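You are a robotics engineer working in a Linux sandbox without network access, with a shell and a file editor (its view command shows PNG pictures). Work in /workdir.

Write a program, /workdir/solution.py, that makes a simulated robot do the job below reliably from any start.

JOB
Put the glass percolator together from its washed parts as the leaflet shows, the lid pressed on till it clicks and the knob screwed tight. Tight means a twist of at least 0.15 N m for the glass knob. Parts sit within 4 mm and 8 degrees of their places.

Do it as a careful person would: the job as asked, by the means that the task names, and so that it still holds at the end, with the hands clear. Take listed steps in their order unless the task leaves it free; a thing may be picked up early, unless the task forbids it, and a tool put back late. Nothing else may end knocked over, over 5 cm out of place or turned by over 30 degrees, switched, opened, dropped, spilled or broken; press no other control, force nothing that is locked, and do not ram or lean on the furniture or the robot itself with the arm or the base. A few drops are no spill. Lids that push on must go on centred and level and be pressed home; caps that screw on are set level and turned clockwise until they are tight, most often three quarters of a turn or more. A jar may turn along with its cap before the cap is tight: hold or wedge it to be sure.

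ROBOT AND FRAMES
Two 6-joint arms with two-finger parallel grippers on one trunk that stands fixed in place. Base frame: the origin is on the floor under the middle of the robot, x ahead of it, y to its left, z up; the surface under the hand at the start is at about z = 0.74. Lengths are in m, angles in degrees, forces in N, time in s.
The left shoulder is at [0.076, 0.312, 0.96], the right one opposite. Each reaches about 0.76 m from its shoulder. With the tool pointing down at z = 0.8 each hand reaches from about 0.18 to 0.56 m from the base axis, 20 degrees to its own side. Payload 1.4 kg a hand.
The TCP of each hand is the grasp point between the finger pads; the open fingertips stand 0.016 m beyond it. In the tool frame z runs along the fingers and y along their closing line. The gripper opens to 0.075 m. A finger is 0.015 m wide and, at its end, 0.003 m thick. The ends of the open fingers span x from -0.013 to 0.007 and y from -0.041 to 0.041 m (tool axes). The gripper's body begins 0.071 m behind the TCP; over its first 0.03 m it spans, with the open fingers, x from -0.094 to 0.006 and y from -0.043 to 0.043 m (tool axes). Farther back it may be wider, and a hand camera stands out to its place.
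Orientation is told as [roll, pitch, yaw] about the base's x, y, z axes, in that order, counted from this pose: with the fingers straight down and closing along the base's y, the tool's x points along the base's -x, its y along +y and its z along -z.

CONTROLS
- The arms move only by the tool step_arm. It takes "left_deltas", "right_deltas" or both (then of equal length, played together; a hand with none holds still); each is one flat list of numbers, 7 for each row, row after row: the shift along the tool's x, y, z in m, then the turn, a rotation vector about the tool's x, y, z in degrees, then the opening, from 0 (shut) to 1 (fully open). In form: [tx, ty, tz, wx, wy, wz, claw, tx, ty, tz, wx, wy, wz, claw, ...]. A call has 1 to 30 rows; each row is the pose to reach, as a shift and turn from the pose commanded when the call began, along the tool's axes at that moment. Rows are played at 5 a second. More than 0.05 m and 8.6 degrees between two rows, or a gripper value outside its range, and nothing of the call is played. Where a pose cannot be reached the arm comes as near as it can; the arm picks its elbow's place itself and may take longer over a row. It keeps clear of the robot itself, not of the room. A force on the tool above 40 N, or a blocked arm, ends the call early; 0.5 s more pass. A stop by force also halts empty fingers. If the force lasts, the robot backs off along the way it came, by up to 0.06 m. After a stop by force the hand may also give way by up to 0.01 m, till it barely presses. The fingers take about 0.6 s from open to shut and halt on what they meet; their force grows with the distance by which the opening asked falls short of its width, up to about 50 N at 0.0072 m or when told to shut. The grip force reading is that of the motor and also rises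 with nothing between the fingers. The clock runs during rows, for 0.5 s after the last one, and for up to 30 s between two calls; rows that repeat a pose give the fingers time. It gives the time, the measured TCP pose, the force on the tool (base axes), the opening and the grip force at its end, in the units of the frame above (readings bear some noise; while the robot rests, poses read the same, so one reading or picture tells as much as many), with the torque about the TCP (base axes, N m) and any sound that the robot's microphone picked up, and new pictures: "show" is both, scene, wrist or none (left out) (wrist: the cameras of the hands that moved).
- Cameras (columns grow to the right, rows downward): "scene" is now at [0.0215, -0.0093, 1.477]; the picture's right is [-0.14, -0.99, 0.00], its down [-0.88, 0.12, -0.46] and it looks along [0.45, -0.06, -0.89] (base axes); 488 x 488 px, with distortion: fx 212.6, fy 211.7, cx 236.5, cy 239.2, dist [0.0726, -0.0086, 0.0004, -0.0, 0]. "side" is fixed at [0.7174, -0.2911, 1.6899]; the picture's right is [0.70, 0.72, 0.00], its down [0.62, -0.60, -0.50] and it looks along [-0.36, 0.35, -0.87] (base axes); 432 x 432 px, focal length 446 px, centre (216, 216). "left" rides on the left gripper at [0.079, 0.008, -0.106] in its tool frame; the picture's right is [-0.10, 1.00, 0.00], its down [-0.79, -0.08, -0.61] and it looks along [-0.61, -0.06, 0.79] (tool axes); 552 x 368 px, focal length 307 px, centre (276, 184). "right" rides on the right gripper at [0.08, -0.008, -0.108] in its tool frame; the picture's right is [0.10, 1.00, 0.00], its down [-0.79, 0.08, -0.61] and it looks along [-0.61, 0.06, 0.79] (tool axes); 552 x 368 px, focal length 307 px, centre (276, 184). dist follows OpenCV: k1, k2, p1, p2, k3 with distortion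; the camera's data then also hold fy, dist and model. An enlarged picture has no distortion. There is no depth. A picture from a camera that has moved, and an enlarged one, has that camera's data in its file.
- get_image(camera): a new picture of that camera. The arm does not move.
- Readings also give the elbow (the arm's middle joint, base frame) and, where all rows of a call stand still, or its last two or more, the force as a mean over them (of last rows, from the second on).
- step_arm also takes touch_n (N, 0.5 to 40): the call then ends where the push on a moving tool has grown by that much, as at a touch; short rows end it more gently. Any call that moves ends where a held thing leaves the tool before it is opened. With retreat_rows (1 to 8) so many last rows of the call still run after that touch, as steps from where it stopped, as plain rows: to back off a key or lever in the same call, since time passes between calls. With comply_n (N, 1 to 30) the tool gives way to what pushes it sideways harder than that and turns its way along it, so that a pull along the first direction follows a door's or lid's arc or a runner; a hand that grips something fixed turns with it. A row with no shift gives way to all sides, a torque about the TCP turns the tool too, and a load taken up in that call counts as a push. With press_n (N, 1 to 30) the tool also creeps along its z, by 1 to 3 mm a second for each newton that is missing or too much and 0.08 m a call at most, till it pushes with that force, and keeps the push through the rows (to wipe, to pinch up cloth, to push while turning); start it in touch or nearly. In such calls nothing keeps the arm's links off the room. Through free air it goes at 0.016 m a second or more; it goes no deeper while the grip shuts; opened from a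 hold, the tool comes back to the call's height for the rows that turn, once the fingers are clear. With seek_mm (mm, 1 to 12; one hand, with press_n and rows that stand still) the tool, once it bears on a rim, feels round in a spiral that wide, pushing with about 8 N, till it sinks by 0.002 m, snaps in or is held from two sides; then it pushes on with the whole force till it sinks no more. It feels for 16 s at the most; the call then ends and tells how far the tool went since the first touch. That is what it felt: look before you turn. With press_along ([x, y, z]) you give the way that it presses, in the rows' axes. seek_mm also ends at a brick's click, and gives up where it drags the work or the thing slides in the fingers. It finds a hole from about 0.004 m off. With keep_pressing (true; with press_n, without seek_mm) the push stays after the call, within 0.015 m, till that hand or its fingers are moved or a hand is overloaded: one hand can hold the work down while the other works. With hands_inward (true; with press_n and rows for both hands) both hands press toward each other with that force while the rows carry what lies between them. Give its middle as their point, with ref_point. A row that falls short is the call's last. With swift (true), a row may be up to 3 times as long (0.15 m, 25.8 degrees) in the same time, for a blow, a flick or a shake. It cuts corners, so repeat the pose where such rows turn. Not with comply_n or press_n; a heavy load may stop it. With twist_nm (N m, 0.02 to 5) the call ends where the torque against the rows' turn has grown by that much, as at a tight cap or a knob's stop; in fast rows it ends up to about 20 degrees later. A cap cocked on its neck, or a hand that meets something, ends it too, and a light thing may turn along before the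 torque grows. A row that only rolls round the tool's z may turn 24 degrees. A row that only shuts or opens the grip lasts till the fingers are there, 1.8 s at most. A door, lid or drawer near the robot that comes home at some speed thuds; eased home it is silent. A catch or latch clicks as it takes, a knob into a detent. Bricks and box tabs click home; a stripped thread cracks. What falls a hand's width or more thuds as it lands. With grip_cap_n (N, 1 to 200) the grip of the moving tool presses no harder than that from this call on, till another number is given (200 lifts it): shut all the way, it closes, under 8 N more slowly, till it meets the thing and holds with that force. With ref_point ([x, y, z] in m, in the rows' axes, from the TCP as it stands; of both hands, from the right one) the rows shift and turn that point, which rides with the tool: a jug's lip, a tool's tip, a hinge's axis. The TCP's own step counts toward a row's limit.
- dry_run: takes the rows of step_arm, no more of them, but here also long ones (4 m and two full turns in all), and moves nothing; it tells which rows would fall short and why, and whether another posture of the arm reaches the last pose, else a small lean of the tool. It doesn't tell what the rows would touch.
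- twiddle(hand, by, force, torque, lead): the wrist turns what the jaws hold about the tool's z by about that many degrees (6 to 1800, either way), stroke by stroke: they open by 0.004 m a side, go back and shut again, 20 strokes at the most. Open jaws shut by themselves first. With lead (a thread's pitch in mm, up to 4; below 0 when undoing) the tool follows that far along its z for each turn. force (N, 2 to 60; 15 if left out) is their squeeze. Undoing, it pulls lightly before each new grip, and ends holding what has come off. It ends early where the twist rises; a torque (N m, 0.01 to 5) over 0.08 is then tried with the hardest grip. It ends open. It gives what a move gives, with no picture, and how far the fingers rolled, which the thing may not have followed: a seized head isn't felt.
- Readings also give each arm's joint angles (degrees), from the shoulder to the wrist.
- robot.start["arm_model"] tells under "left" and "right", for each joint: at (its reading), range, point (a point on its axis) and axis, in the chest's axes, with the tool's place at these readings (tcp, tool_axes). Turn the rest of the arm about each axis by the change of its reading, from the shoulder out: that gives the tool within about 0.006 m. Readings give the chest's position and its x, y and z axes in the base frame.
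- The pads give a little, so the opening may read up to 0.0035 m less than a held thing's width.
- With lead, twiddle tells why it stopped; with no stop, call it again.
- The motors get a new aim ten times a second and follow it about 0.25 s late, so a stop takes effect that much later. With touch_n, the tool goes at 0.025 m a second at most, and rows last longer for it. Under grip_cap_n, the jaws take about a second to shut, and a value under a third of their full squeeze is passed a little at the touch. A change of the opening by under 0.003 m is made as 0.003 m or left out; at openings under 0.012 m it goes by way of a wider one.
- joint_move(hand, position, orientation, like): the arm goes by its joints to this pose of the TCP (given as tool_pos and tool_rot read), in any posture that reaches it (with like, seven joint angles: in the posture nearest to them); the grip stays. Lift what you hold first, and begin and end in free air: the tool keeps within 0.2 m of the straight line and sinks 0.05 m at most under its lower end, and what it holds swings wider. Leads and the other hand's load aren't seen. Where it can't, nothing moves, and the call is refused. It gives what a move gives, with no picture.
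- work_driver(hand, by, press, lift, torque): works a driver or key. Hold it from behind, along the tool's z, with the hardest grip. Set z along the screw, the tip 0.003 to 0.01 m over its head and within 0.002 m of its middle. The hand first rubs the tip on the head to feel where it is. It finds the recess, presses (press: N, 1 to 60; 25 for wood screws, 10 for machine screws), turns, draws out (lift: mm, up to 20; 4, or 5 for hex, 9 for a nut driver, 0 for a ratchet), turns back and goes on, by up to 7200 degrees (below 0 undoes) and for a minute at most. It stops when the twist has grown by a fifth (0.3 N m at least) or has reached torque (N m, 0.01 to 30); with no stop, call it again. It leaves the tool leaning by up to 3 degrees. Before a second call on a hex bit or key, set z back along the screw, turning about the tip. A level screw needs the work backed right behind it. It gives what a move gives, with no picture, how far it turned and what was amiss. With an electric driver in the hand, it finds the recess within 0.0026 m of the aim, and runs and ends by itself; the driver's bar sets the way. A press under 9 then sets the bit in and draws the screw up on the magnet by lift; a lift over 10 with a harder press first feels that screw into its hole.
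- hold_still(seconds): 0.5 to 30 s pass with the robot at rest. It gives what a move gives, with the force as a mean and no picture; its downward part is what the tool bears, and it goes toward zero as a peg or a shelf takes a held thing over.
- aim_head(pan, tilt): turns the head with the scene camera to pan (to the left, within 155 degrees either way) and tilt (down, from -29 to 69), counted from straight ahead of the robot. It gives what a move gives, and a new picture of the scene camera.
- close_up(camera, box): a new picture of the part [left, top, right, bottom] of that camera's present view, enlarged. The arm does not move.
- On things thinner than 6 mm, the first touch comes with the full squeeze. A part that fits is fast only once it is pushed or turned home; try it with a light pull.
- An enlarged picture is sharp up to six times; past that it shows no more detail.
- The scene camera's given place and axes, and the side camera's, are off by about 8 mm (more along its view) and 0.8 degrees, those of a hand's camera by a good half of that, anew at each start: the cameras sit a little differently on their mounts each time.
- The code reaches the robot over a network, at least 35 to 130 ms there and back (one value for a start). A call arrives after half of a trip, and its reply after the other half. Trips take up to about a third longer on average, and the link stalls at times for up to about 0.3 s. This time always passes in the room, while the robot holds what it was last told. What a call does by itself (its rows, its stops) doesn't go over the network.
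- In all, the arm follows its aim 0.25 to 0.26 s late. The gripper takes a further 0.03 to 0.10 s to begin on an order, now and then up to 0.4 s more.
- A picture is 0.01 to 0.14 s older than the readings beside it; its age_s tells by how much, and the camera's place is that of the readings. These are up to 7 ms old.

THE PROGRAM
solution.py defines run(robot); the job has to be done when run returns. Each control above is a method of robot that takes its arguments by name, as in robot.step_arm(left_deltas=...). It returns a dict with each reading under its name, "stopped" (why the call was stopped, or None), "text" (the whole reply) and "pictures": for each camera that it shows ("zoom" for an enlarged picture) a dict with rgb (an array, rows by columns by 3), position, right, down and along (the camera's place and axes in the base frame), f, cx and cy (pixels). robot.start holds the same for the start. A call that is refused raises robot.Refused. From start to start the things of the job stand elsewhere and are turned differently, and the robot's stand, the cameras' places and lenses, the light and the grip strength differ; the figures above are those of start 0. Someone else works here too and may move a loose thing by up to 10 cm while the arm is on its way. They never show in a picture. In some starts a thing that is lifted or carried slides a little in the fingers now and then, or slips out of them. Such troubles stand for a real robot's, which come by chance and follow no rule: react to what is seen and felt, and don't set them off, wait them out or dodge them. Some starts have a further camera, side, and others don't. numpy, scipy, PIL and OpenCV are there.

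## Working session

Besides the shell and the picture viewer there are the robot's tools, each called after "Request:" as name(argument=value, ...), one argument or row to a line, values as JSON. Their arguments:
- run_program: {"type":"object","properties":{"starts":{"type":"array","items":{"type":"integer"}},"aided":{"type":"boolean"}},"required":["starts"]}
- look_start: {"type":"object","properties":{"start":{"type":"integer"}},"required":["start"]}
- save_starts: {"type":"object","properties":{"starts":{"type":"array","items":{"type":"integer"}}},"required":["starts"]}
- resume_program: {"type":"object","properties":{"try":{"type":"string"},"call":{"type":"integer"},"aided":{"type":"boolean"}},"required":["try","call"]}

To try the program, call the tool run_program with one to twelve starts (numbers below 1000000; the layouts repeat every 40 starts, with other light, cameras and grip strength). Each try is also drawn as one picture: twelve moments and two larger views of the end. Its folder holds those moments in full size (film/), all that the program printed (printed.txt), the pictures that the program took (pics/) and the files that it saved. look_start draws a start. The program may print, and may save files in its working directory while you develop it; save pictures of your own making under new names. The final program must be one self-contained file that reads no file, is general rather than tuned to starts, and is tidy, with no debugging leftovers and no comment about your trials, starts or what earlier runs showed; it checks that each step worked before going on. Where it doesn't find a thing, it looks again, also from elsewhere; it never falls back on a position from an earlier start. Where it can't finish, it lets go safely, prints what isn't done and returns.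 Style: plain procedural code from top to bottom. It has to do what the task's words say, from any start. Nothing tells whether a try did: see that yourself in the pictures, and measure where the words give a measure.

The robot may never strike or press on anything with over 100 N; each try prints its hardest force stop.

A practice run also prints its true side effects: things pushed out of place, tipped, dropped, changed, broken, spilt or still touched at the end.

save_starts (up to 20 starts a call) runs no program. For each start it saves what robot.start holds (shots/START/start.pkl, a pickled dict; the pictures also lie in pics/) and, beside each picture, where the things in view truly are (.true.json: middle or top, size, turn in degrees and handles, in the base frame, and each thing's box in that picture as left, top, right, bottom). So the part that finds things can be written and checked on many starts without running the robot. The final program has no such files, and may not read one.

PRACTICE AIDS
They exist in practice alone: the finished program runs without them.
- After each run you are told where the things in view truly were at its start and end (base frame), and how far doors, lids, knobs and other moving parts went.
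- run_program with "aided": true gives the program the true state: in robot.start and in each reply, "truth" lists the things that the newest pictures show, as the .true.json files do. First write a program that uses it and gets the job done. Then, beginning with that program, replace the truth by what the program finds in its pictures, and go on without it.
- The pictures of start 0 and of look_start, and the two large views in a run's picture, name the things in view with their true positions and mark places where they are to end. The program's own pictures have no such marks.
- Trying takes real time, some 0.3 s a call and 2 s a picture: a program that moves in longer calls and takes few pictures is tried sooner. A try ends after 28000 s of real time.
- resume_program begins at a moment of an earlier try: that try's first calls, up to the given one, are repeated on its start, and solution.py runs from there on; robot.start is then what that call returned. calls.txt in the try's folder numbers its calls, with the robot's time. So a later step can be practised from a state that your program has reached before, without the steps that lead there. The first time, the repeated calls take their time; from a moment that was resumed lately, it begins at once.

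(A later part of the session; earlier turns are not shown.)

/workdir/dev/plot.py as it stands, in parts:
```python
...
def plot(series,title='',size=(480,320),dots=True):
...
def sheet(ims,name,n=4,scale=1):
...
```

Request:
run_program(
  starts=[1,2],
  aided=true,
)

```text
start 1: the program ran to its end; ended at 191 s after 171 calls; force stops 0; side effects: none; picture: runs/011_start1/film.png
truly, at the start (base frame, m): percolator pot middle [0.458, 0.014, 0.806], turned 35.0 degrees; pump stem middle [0.259, 0.029, 0.811], turned -94.0 degrees; basket spring middle [0.412, 0.332, 0.749], turned -138.0 degrees; brass collar middle [0.423, 0.154, 0.744], turned 75.0 degrees; coffee basket middle [0.506, -0.243, 0.758], turned 101.0 degrees; mesh filter middle [0.284, -0.112, 0.75], turned -30.0 degrees; spreader plate middle [0.542, 0.288, 0.748], turned -18.0 degrees; sealing ring middle [0.353, 0.221, 0.762], turned -98.0 degrees; pot lid middle [0.396, -0.314, 0.756], turned 80.0 degrees; glass knob middle [0.463, -0.118, 0.754], turned 154.0 degrees; draining board middle [0.36, 0.27, 0.75], turned -98.0 degrees
truly, at the end (base frame, m): percolator pot middle [0.458, 0.014, 0.806], turned 35.0 degrees; pump stem middle [0.259, 0.029, 0.811], turned -94.0 degrees; basket spring middle [0.412, 0.332, 0.749], turned -138.0 degrees; brass collar middle [0.423, 0.154, 0.744], turned 75.0 degrees; coffee basket middle [0.506, -0.243, 0.758], turned 101.0 degrees; mesh filter middle [0.284, -0.112, 0.75], turned -30.0 degrees; spreader plate middle [0.542, 0.288, 0.748], turned -18.0 degrees; sealing ring middle [0.353, 0.221, 0.762], turned -98.0 degrees; pot lid middle [0.396, -0.314, 0.756], turned 80.0 degrees; glass knob middle [0.463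, -0.118, 0.754], turned 154.0 degrees; draining board middle [0.36, 0.27, 0.75], turned -98.0 degrees; leaflet middle [0.76, 0.025, 0.873], turned -95.0 degrees
clock: 1.2
left_tool_pos: [0.2892, 0.162, 1.0105]
left_tool_rot: [-1.3, -0.1, -1.0]
left_contact_force: [0.7, -0.3, -0.3]
left_torque: [0.01, -0.01, -0.02]
left_finger_gap: 0.0749
left_finger_force: 0.1
left_joint angles: [26.3, 7.2, 0.0, 90.0, 82.2, 88.8, 25.3]
left_elbow: [0.1079, 0.2761, 1.222]
right_tool_pos: [0.4469, 0.0066, 0.9288]
right_tool_rot: [0.2, -17.5, 35.2]
right_contact_force: [-4.4, -3.3, -1.6]
right_torque: [-0.06, -0.01, -0.06]
right_finger_gap: 0.0749
right_finger_force: 0.1
right_joint angles: [38.4, 47.0, 0.0, 49.6, 65.9, 90.8, 3.1]
right_elbow: [0.2271, -0.1681, 1.1399]
chest position: [0.0002, 0.0, 0.9599]
chest axes: [[1.0, 0.0, 0.0], [0.0, 1.0, 0.0], [0.0, 0.0, 1.0]]
head pan, tilt: [-3.9, 61.7]

start 2: the program ran to its end; ended at 201 s after 171 calls; force stops 0; side effects: none; picture: runs/011_start2/film.png
truly, at the start (base frame, m): percolator pot middle [0.441, 0.005, 0.806], turned -177.0 degrees; pump stem middle [0.599, 0.111, 0.811], turned 129.0 degrees; basket spring middle [0.598, 0.196, 0.749], turned -179.0 degrees; brass collar middle [0.437, 0.299, 0.744], turned -133.0 degrees; coffee basket middle [0.446, -0.116, 0.758], turned -59.0 degrees; mesh filter middle [0.439, -0.337, 0.75], turned 116.0 degrees; spreader plate middle [0.679, -0.063, 0.748], turned -91.0 degrees; sealing ring middle [0.416, 0.118, 0.762], turned -64.0 degrees; pot lid middle [0.512, -0.232, 0.756], turned 98.0 degrees; glass knob middle [0.535, -0.418, 0.754], turned -93.0 degrees; draining board middle [0.394, 0.163, 0.75], turned -64.0 degrees
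truly, at the end (base frame, m): percolator pot middle [0.441, 0.005, 0.806], turned -177.0 degrees; pump stem middle [0.599, 0.111, 0.811], turned 129.0 degrees; basket spring middle [0.598, 0.196, 0.749], turned -179.0 degrees; brass collar middle [0.437, 0.299, 0.744], turned -133.0 degrees; coffee basket middle [0.446, -0.116, 0.758], turned -59.0 degrees; mesh filter middle [0.439, -0.337, 0.75], turned 116.0 degrees; spreader plate middle [0.679, -0.063, 0.748], turned -91.0 degrees; sealing ring middle [0.416, 0.118, 0.762], turned -64.0 degrees; pot lid middle [0.512, -0.232, 0.756], turned 98.0 degrees; glass knob middle [0.535, -0.418, 0.754], turned -93.0 degrees; draining board middle [0.394, 0.163, 0.75], turned -64.0 degrees; leaflet middle [0.866, -0.073, 0.873], turned -84.0 degrees
clock: 1.1
left_tool_pos: [0.3033, 0.1319, 1.0113]
left_tool_rot: [-1.7, -0.2, -1.1]
left_contact_force: [0.4, 0.0, -0.2]
left_torque: [-0.02, -0.01, 0.02]
left_finger_gap: 0.0749
left_finger_force: 0.1
left_joint angles: [29.7, 13.0, 0.0, 82.9, 83.1, 88.6, 28.7]
left_elbow: [0.1289, 0.2609, 1.2169]
right_tool_pos: [0.4269, -0.0028, 0.9251]
right_tool_rot: [1.1, -16.7, 35.6]
right_contact_force: [-3.7, -3.2, -1.7]
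right_torque: [-0.07, 0.06, -0.01]
right_finger_gap: 0.0749
right_finger_force: 0.0
right_joint angles: [38.6, 40.9, 0.0, 60.9, 61.4, 89.8, 2.9]
right_elbow: [0.211, -0.179, 1.1589]
chest position: [0.0001, -0.0001, 0.9599]
chest axes: [[1.0, 0.0001, 0.0], [-0.0001, 1.0, 0.0], [0.0, 0.0, 1.0]]
head pan, tilt: [-5.4, 56.0]
```

```bash
cd /workdir; python3 - <<'EOF'
import pickle,sys,numpy as np,glob
sys.path.insert(0,'dev')
from plot import *
ims=[]
for D in sorted(glob.glob('runs/*'))[-2:]:
    out=pickle.load(open(D+'/out.pkl','rb'))
    N=np.array([o[0] for o in out]);A=np.array([o[1] for o in out]);Q=np.array([o[2] for o in out])
    for j in (0,1,3,4,5,6):
        ims.append(plot([(A[N==n,j],Q[N==n,j],'d') for n in (1,2)],f'J{j+1}'))
sheet(ims,'tmp/a.png',3)
EOF
```

```text
(no output)
```

View /workdir/tmp/a.png

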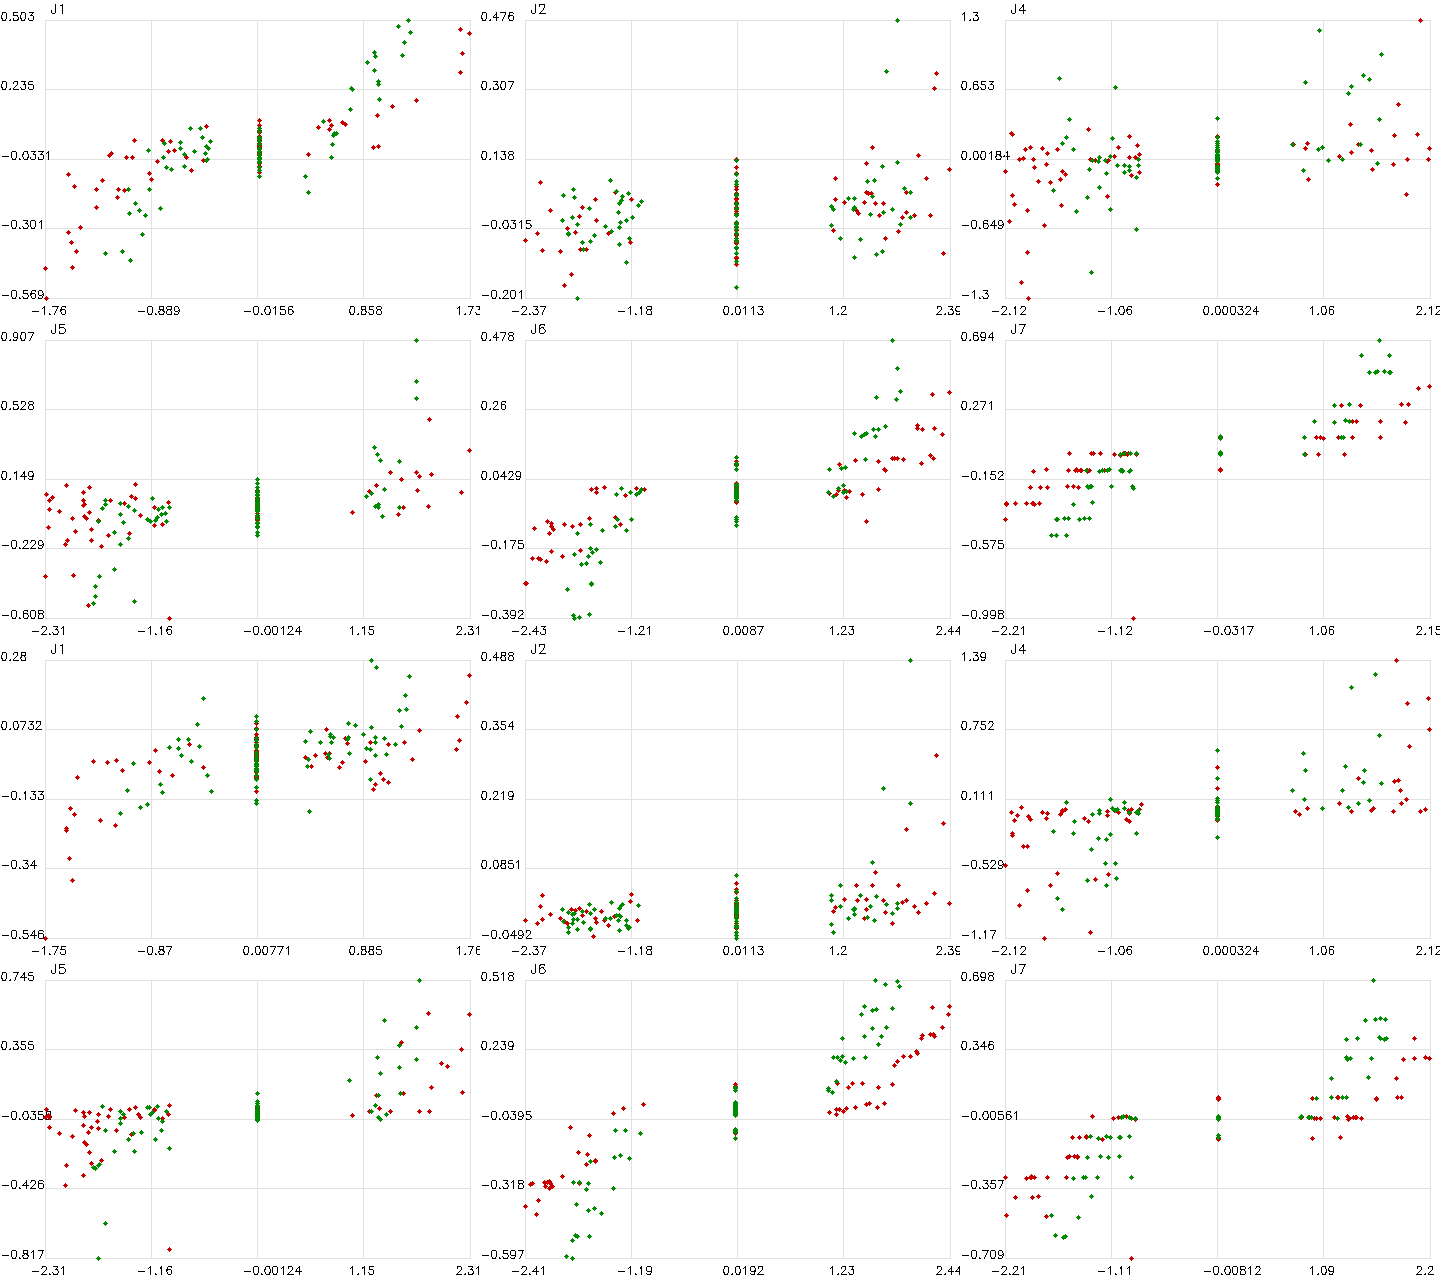

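```bash
cd /workdir; ls; ls dev runs shots | head -100; cat dev/kin.py; cat dev/explib2.py
```

```text
dev
pics
runs
shots
solution.py
start0
tmp
dev:
an1.py
explib.py
explib2.py
geo.py
kin.py
plot.py
show.py
vis.py

runs:
002_start0
004_start4
005_start4
006_start4
007_start4
008_start4
008_start6
009_start4
009_start6
010_start4
011_start1
011_start2

shots:
0
1
10
11
12
13
14
15
16
17
18
19
2
20
21
22
23
24
25
26
27
3
4
5
6
7
8
9
import numpy as np, pickle
from scipy.spatial.transform import Rotation as Rot
DOWN=np.diag([-1.,1.,-1.])
def fk(m,q,chest=np.array([0,0,0.96])):
    R=np.eye(3); t=np.zeros(3); axes=[]; pts=[]
    for a,p,at,qi in zip(m['axis'],m['point'],m['at'],q):
        a=np.array(a);p=np.array(p)
        axes.append(R@a); pts.append(R@p+t+chest)
        if not a.any(): continue
        r=Rot.from_rotvec(a/np.linalg.norm(a)*np.radians(qi-at)).as_matrix()
        t=t+R@(p-r@p); R=R@r
    return R@np.array(m['tcp'])+t+chest, R@np.array(m['tool_axes']).T, np.array(axes), np.array(pts)
def ik(m,p,Rt,q0=None):
    q=np.array(m['at'] if q0 is None else q0,float); lo,hi=np.array(m['range']).T
    for it in range(60):
        pp,R,ax,pts=fk(m,q)
        e=np.r_[p-pp,0.2*Rot.from_matrix(Rt@R.T).as_rotvec()]
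        if np.linalg.norm(e)<1e-4: return q,True
        J=np.vstack([np.cross(ax,pp-pts).T,0.2*ax.T])
        dq=J.T@np.linalg.solve(J@J.T+1e-4*np.eye(6),e)
        dq*=min(1,0.4/np.abs(dq).max())
        q=np.clip(q+np.degrees(dq),lo,hi)
    return q,False
def orient(yaw,pitch,roll=0):
    return Rot.from_euler('xyz',[roll,pitch,yaw],degrees=True).as_matrix()@DOWN
if __name__=='__main__':
    st=pickle.load(open('shots/0/start.pkl','rb')); m=st['arm_model']['left']
    print(np.array(m['tool_axes']).T, orient(0.8,0.5,0.1))
    for pitch in [0,-10,-20,-30,-40]:
      for z in [0.75,0.80,0.88,0.92,0.96,1.0]:
        ok=[r for r in np.arange(0.1,0.8,0.01) if ik(m,np.array([0.06+r,0.3,z]),orient(0,pitch))[1]]
        print(pitch,z,(round(min(ok),2),round(max(ok),2)) if ok else None)
    import json,glob
    for s in range(28):
        T={}
        for f in glob.glob(f'shots/{s}/pics/*.true.json'):
            for t in json.load(open(f))['things']: T[t['name']]=t
        print(s,' '.join(f"{n.split()[-1][:4]}:{np.hypot(t['centre'][0]-.06,t['centre'][1]-.3):.2f}/{np.hypot(t['centre'][0]-.06,t['centre'][1]+.3):.2f}"+('*' if t['tilt'] or (t['foot_top_z'][0]>0.741 and 'ring'!=n[-4:] ) or (n=='basket spring' and t['foot_top_z'][0]>0.741) else '') for n,t in T.items() if n not in('leaflet','draining board')))
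import numpy as np, pickle, time
from PIL import Image
from scipy.spatial.transform import Rotation as Rot
DOWN=np.diag([-1.,1.,-1.])
S={}
LOG=[]
def orient(yaw,pitch,roll=0):
    return Rot.from_euler('xyz',[roll,pitch,yaw],degrees=True).as_matrix()@DOWN
def pose(h):
    r=S['r']; e=r[h+'_tool_rot']
    return np.array(r[h+'_tool_pos']), orient(e[2],e[1],e[0])
def init(robot):
    S['robot']=robot; S['r']=robot.start
    S['cmd']={h:pose(h) for h in('left','right')}; S['claw']={'left':1.,'right':1.}
def keep(r,tag=''):
    if 'clock' in r: S['r']=r
    LOG.append((tag,{k:v for k,v in r.items()},{k:v for k,v in S['r'].items() if k not in('pictures','truth','text')},dict(S['cmd'])))
    return r
def goto(h,p,R=None,claw=None,step=0.03,hold=0,tag='',**kw):
    p0,R0=S['cmd'][h]
    R=R0 if R is None else R
    claw=S['claw'][h] if claw is None else claw
    d=R0.T@(np.array(p)-p0); w=np.degrees(Rot.from_matrix(R0.T@R).as_rotvec())
    n=int(max(1,np.ceil(np.linalg.norm(d)/step),np.ceil(np.linalg.norm(w)/7)))
    rows=[[*(d*k/n),*(w*k/n),claw] for k in range(1,n+1)]
    rows+=[rows[-1]]*hold
    S['cmd'][h]=(np.array(p),R); S['claw'][h]=claw
    return keep(S['robot'].step_arm(**{h+'_deltas':[float(x) for r in rows for x in r]},**kw),tag)
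def show(h,tag=''):
    p,R=pose(h); pc,Rc=S['cmd'][h]
    print(tag,'t',S['r']['clock'],'err mm',np.round((p-pc)*1000,1),'deg',np.round(np.degrees(Rot.from_matrix(R@Rc.T).as_rotvec()),1),'F',S['r'][h+'_contact_force'],'q',S['r'][h+'_joint angles'],S['r']['stopped'])
def img(cam,tag=''):
    return keep(S['robot'].get_image(camera=cam),tag)['pictures'][cam]
def zoom(cam,box,tag=''):
    return keep(S['robot'].close_up(camera=cam,box=[float(b) for b in box]),tag)['pictures']['zoom']
def dump():
    pickle.dump(LOG,open('log.pkl','wb'))
def radial(h,p):
    s=np.array([0.06,0.3 if h=='left' else -0.3]); d=np.array(p[:2])-s
    return np.degrees(np.arctan2(d[1],d[0]))
def fk(m,q,chest=np.array([0,0,0.96])):
    R=np.eye(3); t=np.zeros(3); axes=[]; pts=[]
    for a,p,at,qi in zip(m['axis'],m['point'],m['at'],q):
        a=np.array(a);p=np.array(p)
        axes.append(R@a); pts.append(R@p+t+chest)
        if not a.any(): continue
        r=Rot.from_rotvec(a/np.linalg.norm(a)*np.radians(qi-at)).as_matrix()
        t=t+R@(p-r@p); R=R@r
    return R@np.array(m['tcp'])+t+chest, R@np.array(m['tool_axes']).T, np.array(axes), np.array(pts)
def ik(m,p,Rt,q0=None):
    q=np.array(m['at'] if q0 is None else q0,float); lo,hi=np.array(m['range']).T
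    for it in range(60):
        pp,R,ax,pts=fk(m,q)
        e=np.r_[p-pp,0.2*Rot.from_matrix(Rt@R.T).as_rotvec()]
        if np.linalg.norm(e)<1e-4: return q,True
        J=np.vstack([np.cross(ax,pp-pts).T,0.2*ax.T])
        dq=J.T@np.linalg.solve(J@J.T+1e-4*np.eye(6),e)
        dq*=min(1,0.4/np.abs(dq).max())
        q=np.clip(q+np.degrees(dq),lo,hi)
    return q,False
def gotoq(h,qs,tag='',**kw):
    m=S['robot'].start['arm_model'][h]
    p0,R0=S['cmd'][h]; rows=[]
    for q in qs:
        p,R,_,_=fk(m,q)
        rows+=[*(R0.T@(p-p0)),*np.degrees(Rot.from_matrix(R0.T@R).as_rotvec()),S['claw'][h]]
    S['cmd'][h]=(p,R); S['q']=np.array(q)
    r=keep(S['robot'].step_arm(**{h+'_deltas':[float(x) for x in rows]},**kw),tag)
    LOG[-1][1]['qcmd']=np.array(q)
    return r
```

```bash
cd /workdir; cat dev/vis.py; cat dev/geo.py; cat dev/show.py; cat dev/plot.py
```

```text
import cv2
import numpy as np
from scipy.spatial.transform import Rotation

UP = np.array([0.0, 0.0, 1.0])


def unit(v):
    return v / np.linalg.norm(v, axis=-1, keepdims=True)


def turn(vector):
    return Rotation.from_rotvec(vector).as_matrix()


def frame(rot, pos):
    out = np.eye(4)
    out[:3, :3], out[:3, 3] = rot, pos
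    return out


def carry(f, points):
    return points @ f[:3, :3].T + f[:3, 3]


def ring(r, z, tube=0.0):
    a = np.linspace(0, 2 * np.pi, int(24 + 1.6 * r), endpoint=False)
    c, s, o = np.cos(a), np.sin(a), np.ones_like(a)
    rows = [np.c_[r * c, r * s, z * o, -s, c, 0 * o, side * o] for side in {tube, -tube}]
    return np.vstack(rows)


def wall(r, z0, z1):
    z = np.linspace(z0, z1, int(4 + abs(z1 - z0) / 3) + 2)[1:-1]
    return np.vstack([np.c_[0 * z, 0 * z, z, 0 * z, 0 * z, z * 0 + 1, z * 0 + side] for side in (r, -r)])


def model(profile, *edges):
    e = np.vstack(edges)
    return {"at": e[:, :3] / 1000, "along": e[:, 3:6], "tube": e[:, 6] / 1000,
            "profile": np.array(profile, float).reshape(-1, 2) / 1000,
            "group": np.concatenate([np.full(len(x), k) for k, x in enumerate(edges)])}


def prepare(p):
    rgb = p["rgb"].astype(np.float32)
    lab = np.dstack([rgb.mean(2), (rgb[..., 0] - rgb[..., 2]) * 0.6, (rgb[..., 0] + rgb[..., 2] - 2 * rgb[..., 1]) * 0.35])
    lab = cv2.GaussianBlur(lab, (0, 0), 0.8)
    gx, gy = cv2.Sobel(lab, -1, 1, 0, scale=0.125), cv2.Sobel(lab, -1, 0, 1, scale=0.125)
    grain = float(np.median(np.sqrt((gx ** 2 + gy ** 2).sum(2))))
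    rot = Rotation.from_matrix(np.c_[p["right"], p["down"], p["along"]]).as_matrix()
    return {"rgb": p["rgb"], "lab": lab, "gx": gx, "gy": gy, "grain": grain, "cam": frame(rot, p["position"]),
            "f": p["f"], "c": np.array([p["cx"], p["cy"]]) - 0.5, "free": np.ones(lab.shape[:2], bool)}


def project(pic, points):
    x = (points - pic["cam"][:3, 3]) @ pic["cam"][:3, :3]
    return pic["c"] + pic["f"] * x[..., :2] / np.maximum(x[..., 2:], 1e-3), x[..., 2]


def hidden(profile, points, eye):
    """Which points the body of revolution itself hides from the eye (all in the body's frame)."""
    if len(profile) < 2:
        return np.zeros(len(points), bool)
    ray = unit(eye - points)
    rise = np.where(np.abs(ray[:, 2]) < 1e-4, 1e-4, ray[:, 2])[:, None]
    r0, z0 = profile[:-1].T
    dr, dz = np.diff(profile, axis=0).T
    t0, dt = (z0 - points[:, 2:]) / rise, dz / rise
    ax, ay = points[:, :1] + ray[:, :1] * t0, points[:, 1:2] + ray[:, 1:2] * t0
    bx, by = ray[:, :1] * dt, ray[:, 1:2] * dt
    a, b, c = bx * bx + by * by - dr * dr, ax * bx + ay * by - r0 * dr, ax * ax + ay * ay - r0 * r0
    root = b * b - a * c
    out = np.zeros(len(points), bool)
    for sign in (-1, 1):
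        s = (-b + sign * np.sqrt(np.maximum(root, 0))) / np.where(a == 0, 1e-18, a)
        out |= ((root > 1e-9 * b * b) & (s >= 0) & (s <= 1) & (t0 + s * dt > 0.0004)).any(1)
    return out


def outline(m, pose, pic):
    """The model's edge points in the base frame, their pixels, normals in the picture and visibility."""
    eye = (pic["cam"][:3, 3] - pose[:3, 3]) @ pose[:3, :3]
    t, tube = m["along"], m["tube"][:, None]
    v = eye - m["at"]
    v = v - t * (v * t).sum(1, keepdims=True)
    lean = np.minimum(np.abs(tube) / np.linalg.norm(v, axis=1, keepdims=True), 1)
    v = unit(v)
    local = m["at"] + tube * np.sqrt(1 - lean ** 2) * np.cross(t, v) + np.abs(tube) * lean * v
    points = carry(pose, local)
    uv, depth = project(pic, points)
    d = unit(project(pic, points + 1e-5 * t @ pose[:3, :3].T)[0] - uv + 1e-12)
    h, w = pic["free"].shape
    seen = (depth > 0.02) & (uv[:, 0] > 2) & (uv[:, 0] < w - 3) & (uv[:, 1] > 2) & (uv[:, 1] < h - 3)
    seen[seen] = pic["free"][uv[seen, 1].astype(int), uv[seen, 0].astype(int)]
    seen &= ~hidden(m["profile"], local * [1.01, 1.01, 1] if False else local, eye)
    return points, uv, np.c_[d[:, 1], -d[:, 0]], seen


def edge_offsets(pic, uv, normal, reach):
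    """For each point the offset along its normal to the best edge nearby, and that edge's strength (0 to 1)."""
    s = np.arange(-np.ceil(reach) - 1, np.ceil(reach) + 1.01, 0.5 if reach < 8 else 1.0)
    tangent = np.c_[-normal[:, 1], normal[:, 0]]
    across, sideways = 0, 0
    for shift in (-1.5, 0, 1.5):
        xy = ((uv + shift * tangent)[:, None] + s[:, None] * normal[:, None]).astype(np.float32)
        gx, gy = (cv2.remap(pic[k], xy, None, cv2.INTER_LINEAR) for k in ("gx", "gy"))
        across = across + (gx * normal[:, :1, None] + gy * normal[:, 1:, None]) / 3
        sideways = sideways + (gx * tangent[:, :1, None] + gy * tangent[:, 1:, None]) / 3
    g = np.linalg.norm(across, axis=2)
    clean = np.maximum(g ** 2 - 6 * (sideways ** 2).sum(2), 0)
    strength = (clean / (g ** 2 + (1.5 * pic["grain"] + 0.8) ** 2))[:, 1:-1]
    peak = (g[:, 1:-1] >= g[:, :-2]) & (g[:, 1:-1] > g[:, 2:])
    merit = peak * strength * g[:, 1:-1] ** 0.3 * np.exp(-(s[1:-1] / reach) ** 2 * 1.5)
    k = merit.argmax(1)
    i = np.arange(len(uv))
    a, b, c = g[i, k], g[i, k + 1], g[i, k + 2]
    fine = np.clip(0.5 * (a - c) / np.minimum(a - 2 * b + c, -1e-6), -0.5, 0.5)
    return s[k + 1] + fine * (s[1] - s[0]), np.where(merit[i, k] > 0, strength[i, k], 0)


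def fit(m, pose, pics, slack=(0.02, 0.02, 0.02, 0.1, 0.1, 1e-4), reaches=(6, 5, 4, 3, 3, 2.5, 2, 2, 2), prior=None):
    """Pull the model's pose onto the edges in the pictures. Slack is how far it may shift (m) and turn (rad)
    along the base's axes. Gives the pose, the share of its edges that was found, and the covariance."""
    prior = pose if prior is None else prior
    stiff = np.diag(1 / np.square(slack))
    score, info = 0.0, stiff
    for reach in reaches:
        rows, offsets, strengths = [], [], []
        for pic in pics:
            points, uv, normal, seen = outline(m, pose, pic)
            if seen.sum() < 8:
                continue
            points, uv, normal = points[seen], uv[seen], normal[seen]
            offset, strength = edge_offsets(pic, uv, normal, reach)
            depth = project(pic, points)[1][:, None]
            pull = np.c_[pic["f"] * normal, -((uv - pic["c"]) * normal).sum(1)] / depth @ pic["cam"][:3, :3].T
            rows.append(np.c_[pull, np.cross(points - pose[:3, 3], pull)])
            offsets.append(offset)
            strengths.append(strength)
        if not rows:
            return pose, 0.0, np.linalg.inv(stiff)
        rows, offsets, strengths = np.vstack(rows), np.concatenate(offsets), np.concatenate(strengths)
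        off = np.r_[pose[:3, 3] - prior[:3, 3], Rotation.from_matrix(pose[:3, :3] @ prior[:3, :3].T).as_rotvec()]
        step = np.zeros(6)
        for width in np.geomspace(reach * 0.6, 0.45 + 0.08 * reach, 5):
            weight = strengths / (1 + ((offsets - rows @ step) / width) ** 2) ** 2
            info = rows.T @ (rows * weight[:, None]) + stiff
            step = np.linalg.solve(info, rows.T @ (weight * offsets) - stiff @ off)
        score = float(np.mean(strengths / (1 + (offsets - rows @ step) ** 4)))
        pose = frame(turn(step[3:]) @ pose[:3, :3], pose[:3, 3] + step[:3])
    return pose, score, np.linalg.inv(info)


def edge_field(pic, blur):
    """Saturated edge strength by doubled direction, as two channels."""
    gx, gy = pic["gx"], pic["gy"]
    xx, yy, xy = ((a * b).sum(2) for a, b in ((gx, gx), (gy, gy), (gx, gy)))
    field = np.dstack([xx - yy, 2 * xy]) / (xx + yy + (2 * pic["grain"] + 1) ** 2)[..., None]
    return cv2.GaussianBlur(field * pic["free"][..., None], (0, 0), blur)


def slide(m, pose, pic, field, window, count=3):
    """Slide the model's outline over the picture, up to window pixels; the best shifts with their scores."""
    free, pic["free"] = pic["free"], np.ones((1, 1), bool)
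    big = dict(pic, free=np.ones((3000, 3000), bool), c=pic["c"] + 1200)
    pic["free"] = free
    _, uv, normal, seen = outline(m, pose, big)
    uv, normal = np.rint(uv[seen]).astype(int), normal[seen]
    if len(uv) < 8:
        return []
    low, high = uv.min(0), uv.max(0)
    stamp = np.zeros((high[1] - low[1] + 1, high[0] - low[0] + 1, 2), np.float32)
    np.add.at(stamp, (uv[:, 1] - low[1], uv[:, 0] - low[0]), np.c_[normal[:, 0] ** 2 - normal[:, 1] ** 2, 2 * normal.prod(1)])
    shift = np.float32([[1, 0, 1200 + window - low[0]], [0, 1, 1200 + window - low[1]]])
    area = cv2.warpAffine(field, shift, (stamp.shape[1] + 2 * window, stamp.shape[0] + 2 * window), flags=cv2.INTER_NEAREST)
    match = cv2.matchTemplate(area, stamp, cv2.TM_CCORR) / len(uv)
    v, u = np.nonzero(match >= cv2.dilate(match, np.ones((7, 7))))
    best = np.argsort(-match[v, u])[:count]
    return [(match[v[k], u[k]], np.array([u[k], v[k]]) - window) for k in best]


def locate(m, pose, pic, lateral=0.03, depth=0.02, tries=4, **kw):
    """Search round the expected pose, then fit."""
    eye = pic["cam"][:3, 3]
    mid = carry(pose, m["at"].mean(0))
    uv, z = project(pic, mid)
    field = edge_field(pic, 1.6)
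    size = np.ptp(m["at"], axis=0).max() * pic["f"] / z
    found = []
    for dz in np.linspace(-depth, depth, 1 + 2 * int(np.ceil(depth / z * size / 5))):
        guess = frame(pose[:3, :3], pose[:3, 3] + (mid - eye) * dz / z)
        for score, shift in slide(m, guess, pic, field, int(min(lateral * pic["f"] / z, 250))):
            found.append((score, frame(pose[:3, :3], guess[:3, 3] + pic["cam"][:3, :2] @ shift * (z + dz) / pic["f"])))
    found.sort(key=lambda x: -x[0])
    return max((fit(m, guess, [pic], **kw) for _, guess in found[:tries]), key=lambda x: x[1], default=(pose, 0.0, None))


def overlay(m, pose, pic, scale=2, crop=True, im=None):
    _, uv, normal, seen = outline(m, pose, pic)
    if im is None:
        im = cv2.resize(pic["rgb"], None, fx=scale, fy=scale, interpolation=cv2.INTER_CUBIC)
    if not seen.any(): return im
    off, st = edge_offsets(pic, uv[seen], normal[seen], 2)
    for (u, v), o, s in zip((uv[seen] + 0.5) * scale - 0.5, off, st):
        cv2.circle(im, (int(u * 16), int(v * 16)), 14, (0, 255, 0) if s > 0.4 and abs(o) < 1 else (255, 0, 255), -1, cv2.LINE_AA, 4)
    if crop:
        lo = np.maximum((uv[seen].min(0) - 15) * scale, 0).astype(int); hi = ((uv[seen].max(0) + 15) * scale).astype(int)
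        im = im[lo[1]:hi[1], lo[0]:hi[0]]
    return im
import pickle,sys,numpy as np,cv2,glob,json
sys.path.insert(0,'/workdir/dev')
from vis import *; from plot import *
np.set_printoptions(precision=2,suppress=True,linewidth=200)
L=pickle.load(open('/workdir/runs/006_start4/log.pkl','rb'))
T={t['name']:t for f in glob.glob('/workdir/shots/4/pics/*.true.json') for t in json.load(open(f))['things']}
def views(n):
    return [prepare(r['pictures']['zoom']) for t,r,_,_ in L if t.startswith(n) and t.endswith('zoom')]
def start_pose(n):
    c=T[n]['centre']; return frame(np.eye(3),[c[0],c[1],T[n]['foot_top_z'][0]])
def rz_map(pose,pic,rmax,zmax,half,res=0.1):
    # edge evidence for every ring (r,z), over the near or the far half
    eye=(pic['cam'][:3,3]-pose[:3,3])@pose[:3,:3]; a0=np.arctan2(eye[1],eye[0])
    r=np.arange(0.5,rmax,res)/1000; z=np.arange(-2,zmax,res)/1000
    out=np.zeros((len(z),len(r)),np.float32)
    A=a0+np.radians(np.linspace(-100,100,41))+(np.pi if half=='far' else 0)
    for a in A:
        R,Z=np.meshgrid(r,z); P=carry(pose,np.dstack([R*np.cos(a),R*np.sin(a),Z])); t=pose[:3,:3]@[-np.sin(a),np.cos(a),0]
        uv=project(pic,P)[0]; d=unit(project(pic,P+1e-5*t)[0]-uv); uv=uv.astype(np.float32)
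        gx,gy=(cv2.remap(pic[k],uv,None,cv2.INTER_LINEAR) for k in('gx','gy'))
        g=np.linalg.norm(gx*d[...,1:]-gy*d[...,:1],axis=2); out+=np.sqrt(g)
    return out/len(A)
import pickle,sys,numpy as np,glob,re
sys.path.insert(0,'/workdir/dev')
from plot import *
D=sys.argv[1]; D=sorted(glob.glob('/workdir/runs/*'))[int(D)] if D.startswith('-') else D
L=pickle.load(open(D+'/log.pkl','rb'))
ims=[]
for t,r,_,_ in L:
    if re.search(sys.argv[2],t) and r.get('pictures'):
        for k,p in r['pictures'].items():
            im=p['rgb']; im=np.ascontiguousarray(im[::-1,::-1] if im.shape[1]==552 else im)
            cv2.putText(im,t,(4,14),0,0.45,(255,255,0)); ims.append(im)
sheet(ims,'/workdir/tmp/'+(sys.argv[3] if len(sys.argv)>3 else 'a')+'.png',int(sys.argv[4]) if len(sys.argv)>4 else 3)
import numpy as np, cv2
COL=[(200,0,0),(0,140,0),(0,0,220),(200,120,0),(150,0,150),(0,150,150),(90,90,90)]
def plot(series,title='',size=(480,320),dots=True):
    W,H=size; im=np.full((H,W,3),255,np.uint8)
    X=np.concatenate([np.asarray(s[0],float) for s in series]); Y=np.concatenate([np.asarray(s[1],float) for s in series])
    x0,x1,y0,y1=X.min(),X.max()+1e-9,Y.min(),Y.max()+1e-9
    f=lambda x,y:(int(45+(x-x0)/(x1-x0)*(W-55)),int(H-22-(y-y0)/(y1-y0)*(H-42)))
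    for v in np.linspace(y0,y1,5):
        cv2.line(im,f(x0,v),f(x1,v),(225,225,225)); cv2.putText(im,f'{v:.3g}',(0,f(x0,v)[1]),0,0.38,(0,0,0))
    for v in np.linspace(x0,x1,5):
        cv2.line(im,f(v,y0),f(v,y1),(225,225,225)); cv2.putText(im,f'{v:.3g}',(f(v,y0)[0]-15,H-6),0,0.38,(0,0,0))
    for k,s in enumerate(series):
        P=[f(x,y) for x,y in zip(s[0],s[1])]
        if len(s)<3:
            for a,b in zip(P,P[1:]): cv2.line(im,a,b,COL[k%7],1,cv2.LINE_AA)
        if dots:
            for a in P: cv2.circle(im,a,2,COL[k%7],-1)
    cv2.putText(im,title,(50,13),0,0.45,(0,0,0))
    return im
def sheet(ims,name,n=4,scale=1):
    from PIL import Image
    H=max(i.shape[0] for i in ims); W=max(i.shape[1] for i in ims)
    ims=[np.pad(i,((0,H-i.shape[0]),(0,W-i.shape[1]),(0,0))) for i in ims]
    while len(ims)%n: ims.append(ims[0]*0)
    im=np.vstack([np.hstack(ims[i:i+n]) for i in range(0,len(ims),n)])
    if scale!=1: im=cv2.resize(im,None,fx=scale,fy=scale,interpolation=cv2.INTER_AREA)
    Image.fromarray(im).save(name)
```

View /workdir/start0/pics/000_scene.png

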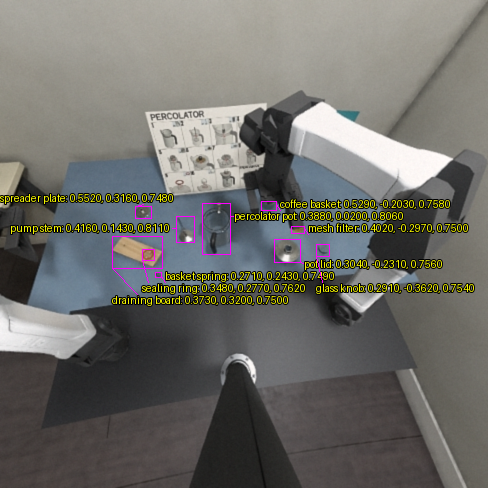

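```bash
cd /workdir; python3 - <<'E'
import pickle,json,glob
st=pickle.load(open('shots/4/start.pkl','rb'))
print(st.keys()); print(st['arm_model'])
for f in glob.glob('shots/4/pics/*scene*.true.json'):
    for t in json.load(open(f))['things']: print(t)
E
python3 dev/show.py runs/006_start4 'zoom' a 5; ls runs/010_start4 runs/006_start4; cat runs/010_start4/calls.txt | head -30
```

```text
dict_keys(['stopped', 'text', 'clock', 'left_tool_pos', 'left_tool_rot', 'left_contact_force', 'left_torque', 'left_finger_gap', 'left_finger_force', 'left_joint angles', 'left_elbow', 'right_tool_pos', 'right_tool_rot', 'right_contact_force', 'right_torque', 'right_finger_gap', 'right_finger_force', 'right_joint angles', 'right_elbow', 'chest position', 'chest axes', 'head pan, tilt', 'pictures', 'arm_model'])
{'left': {'at': [-22.82, 6.81, 0.0, 91.55, 83.37, 91.08, -22.15], 'range': [[-148.0, 173.0], [-88.0, 118.0], [0.0, 0.0], [2.0, 175.0], [-88.0, 88.0], [2.0, 178.0], [-118.0, 118.0]], 'point': [[0.06, 0.3, -0.0409], [0.0784, 0.3077, 0.0], [0.0784, 0.3077, 0.0], [0.1073, 0.3199, 0.2621], [0.3388, 0.4173, 0.2859], [0.3731, 0.4317, 0.2107], [0.3355, 0.4166, 0.1766]], 'axis': [[0.0, 0.0, -1.0], [-0.3878, 0.9218, 0.0], [0.0, 0.0, 0.0], [-0.3878, 0.9218, 0.0], [-0.3878, 0.9218, 0.0], [0.9213, 0.3876, -0.0303], [0.0353, -0.0056, 0.9994]], 'slides': [False, False, False, False, False, False, False], 'tcp': [0.2869, 0.4168, 0.0472], 'tool_axes': [[-0.9993, -0.0114, 0.0352], [-0.0112, 0.9999, 0.006], [-0.0353, 0.0056, -0.9994]]}, 'right': {'at': [-43.58, 2.74, 0.0, 95.23, 81.61, 89.61, -42.66], 'range': [[-148.0, 173.0], [-88.0, 118.0], [0.0, 0.0], [2.0, 175.0], [-88.0, 88.0], [2.0, 178.0], [-118.0, 118.0]], 'point': [[0.06, -0.3, -0.0409], [0.0745, -0.3138, 0.0], [0.0745, -0.3138, 0.0],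 [0.0836, -0.3225, 0.2637], [0.2654, -0.4955, 0.2891], [0.2944, -0.5231, 0.2154], [0.2662, -0.4959, 0.1798]], 'axis': [[0.0, 0.0, 1.0], [0.6894, 0.7244, 0.0], [0.0, 0.0, 0.0], [0.6894, 0.7244, 0.0], [0.6894, 0.7244, 0.0], [-0.7244, 0.6894, -0.0074], [0.0101, -0.0001, -1.0]], 'slides': [False, False, False, False, False, False, False], 'tcp': [0.2235, -0.4952, 0.0484], 'tool_axes': [[-0.9998, 0.016, -0.0101], [0.016, 0.9999, 0.0], [0.0101, -0.0001, -1.0]]}}
{'name': 'percolator pot', 'centre': [0.404, -0.108, 0.806], 'size': [0.165, 0.09, 0.133], 'yaw': 115.0, 'tilt': 0, 'foot_top_z': [0.74, 0.873], 'box': [227, 208, 267, 248]}
{'name': 'pump stem', 'centre': [0.501, 0.248, 0.811], 'size': [0.056, 0.056, 0.142], 'yaw': -145.0, 'tilt': 0, 'foot_top_z': [0.74, 0.882], 'box': [136, 206, 159, 235]}
{'name': 'basket spring', 'centre': [0.477, 0.184, 0.749], 'size': [0.014, 0.013, 0.018], 'yaw': 28.0, 'tilt': 0, 'foot_top_z': [0.74, 0.758]}
{'name': 'brass collar', 'centre': [0.614, 0.113, 0.744], 'size': [0.02, 0.019, 0.009], 'yaw': -98.0, 'tilt': 0, 'foot_top_z': [0.74, 0.749], 'box': [183, 198, 188, 204]}
{'name': 'coffee basket', 'centre': [0.461, -0.354, 0.758], 'size': [0.06, 0.06, 0.036], 'yaw': -25.0, 'tilt': 0, 'foot_top_z': [0.74, 0.776], 'box': [297, 207, 315, 225]}
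{'name': 'mesh filter', 'centre': [0.58, -0.495, 0.75], 'size': [0.053, 0.053, 0.02], 'yaw': 136.0, 'tilt': 0, 'foot_top_z': [0.74, 0.76], 'box': [323, 186, 336, 196]}
{'name': 'spreader plate', 'centre': [0.544, 0.011, 0.748], 'size': [0.06, 0.06, 0.015], 'yaw': 111.0, 'tilt': 0, 'foot_top_z': [0.74, 0.755], 'box': [204, 206, 219, 218]}
{'name': 'sealing ring', 'centre': [0.332, 0.061, 0.762], 'size': [0.04, 0.04, 0.004], 'yaw': -88.0, 'tilt': 0, 'foot_top_z': [0.76, 0.763], 'box': [197, 255, 209, 265]}
{'name': 'pot lid', 'centre': [0.575, -0.229, 0.756], 'size': [0.092, 0.092, 0.032], 'yaw': 69.0, 'tilt': 0, 'foot_top_z': [0.74, 0.772], 'box': [257, 190, 279, 208]}
{'name': 'glass knob', 'centre': [0.381, -0.474, 0.754], 'size': [0.038, 0.038, 0.028], 'yaw': -82.0, 'tilt': 0, 'foot_top_z': [0.74, 0.768], 'box': [336, 225, 349, 236]}
{'name': 'draining board', 'centre': [0.33, 0.111, 0.75], 'size': [0.17, 0.064, 0.021], 'yaw': -88.0, 'tilt': 0, 'foot_top_z': [0.74, 0.761], 'box': [164, 252, 214, 277]}
runs/006_start4:
calls.txt
film
film.png
log.pkl
pics
printed.txt
solution.py

runs/010_start4:
calls.txt
film
film.png
log.pkl
pics
printed.txt
solution.py
1 2.0 s step_arm
2 4.3 s step_arm
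3 4.4 s get_image
4 4.5 s close_up
5 4.5 s close_up
6 4.6 s close_up
7 6.1 s step_arm
8 8.3 s step_arm
9 10.5 s step_arm
10 12.2 s step_arm
11 12.3 s get_image
12 12.3 s close_up
13 14.5 s step_arm
14 14.6 s get_image
15 14.6 s close_up
16 17.2 s step_arm
17 21.4 s step_arm
18 23.7 s step_arm
19 23.8 s get_image
20 23.8 s close_up
21 23.9 s close_up
22 27.9 s step_arm
23 27.9 s get_image
24 28.0 s close_up
25 28.1 s close_up
26 34.2 s step_arm
27 34.3 s get_image
28 34.4 s close_up
29 36.7 s step_arm
30 36.8 s get_image
```

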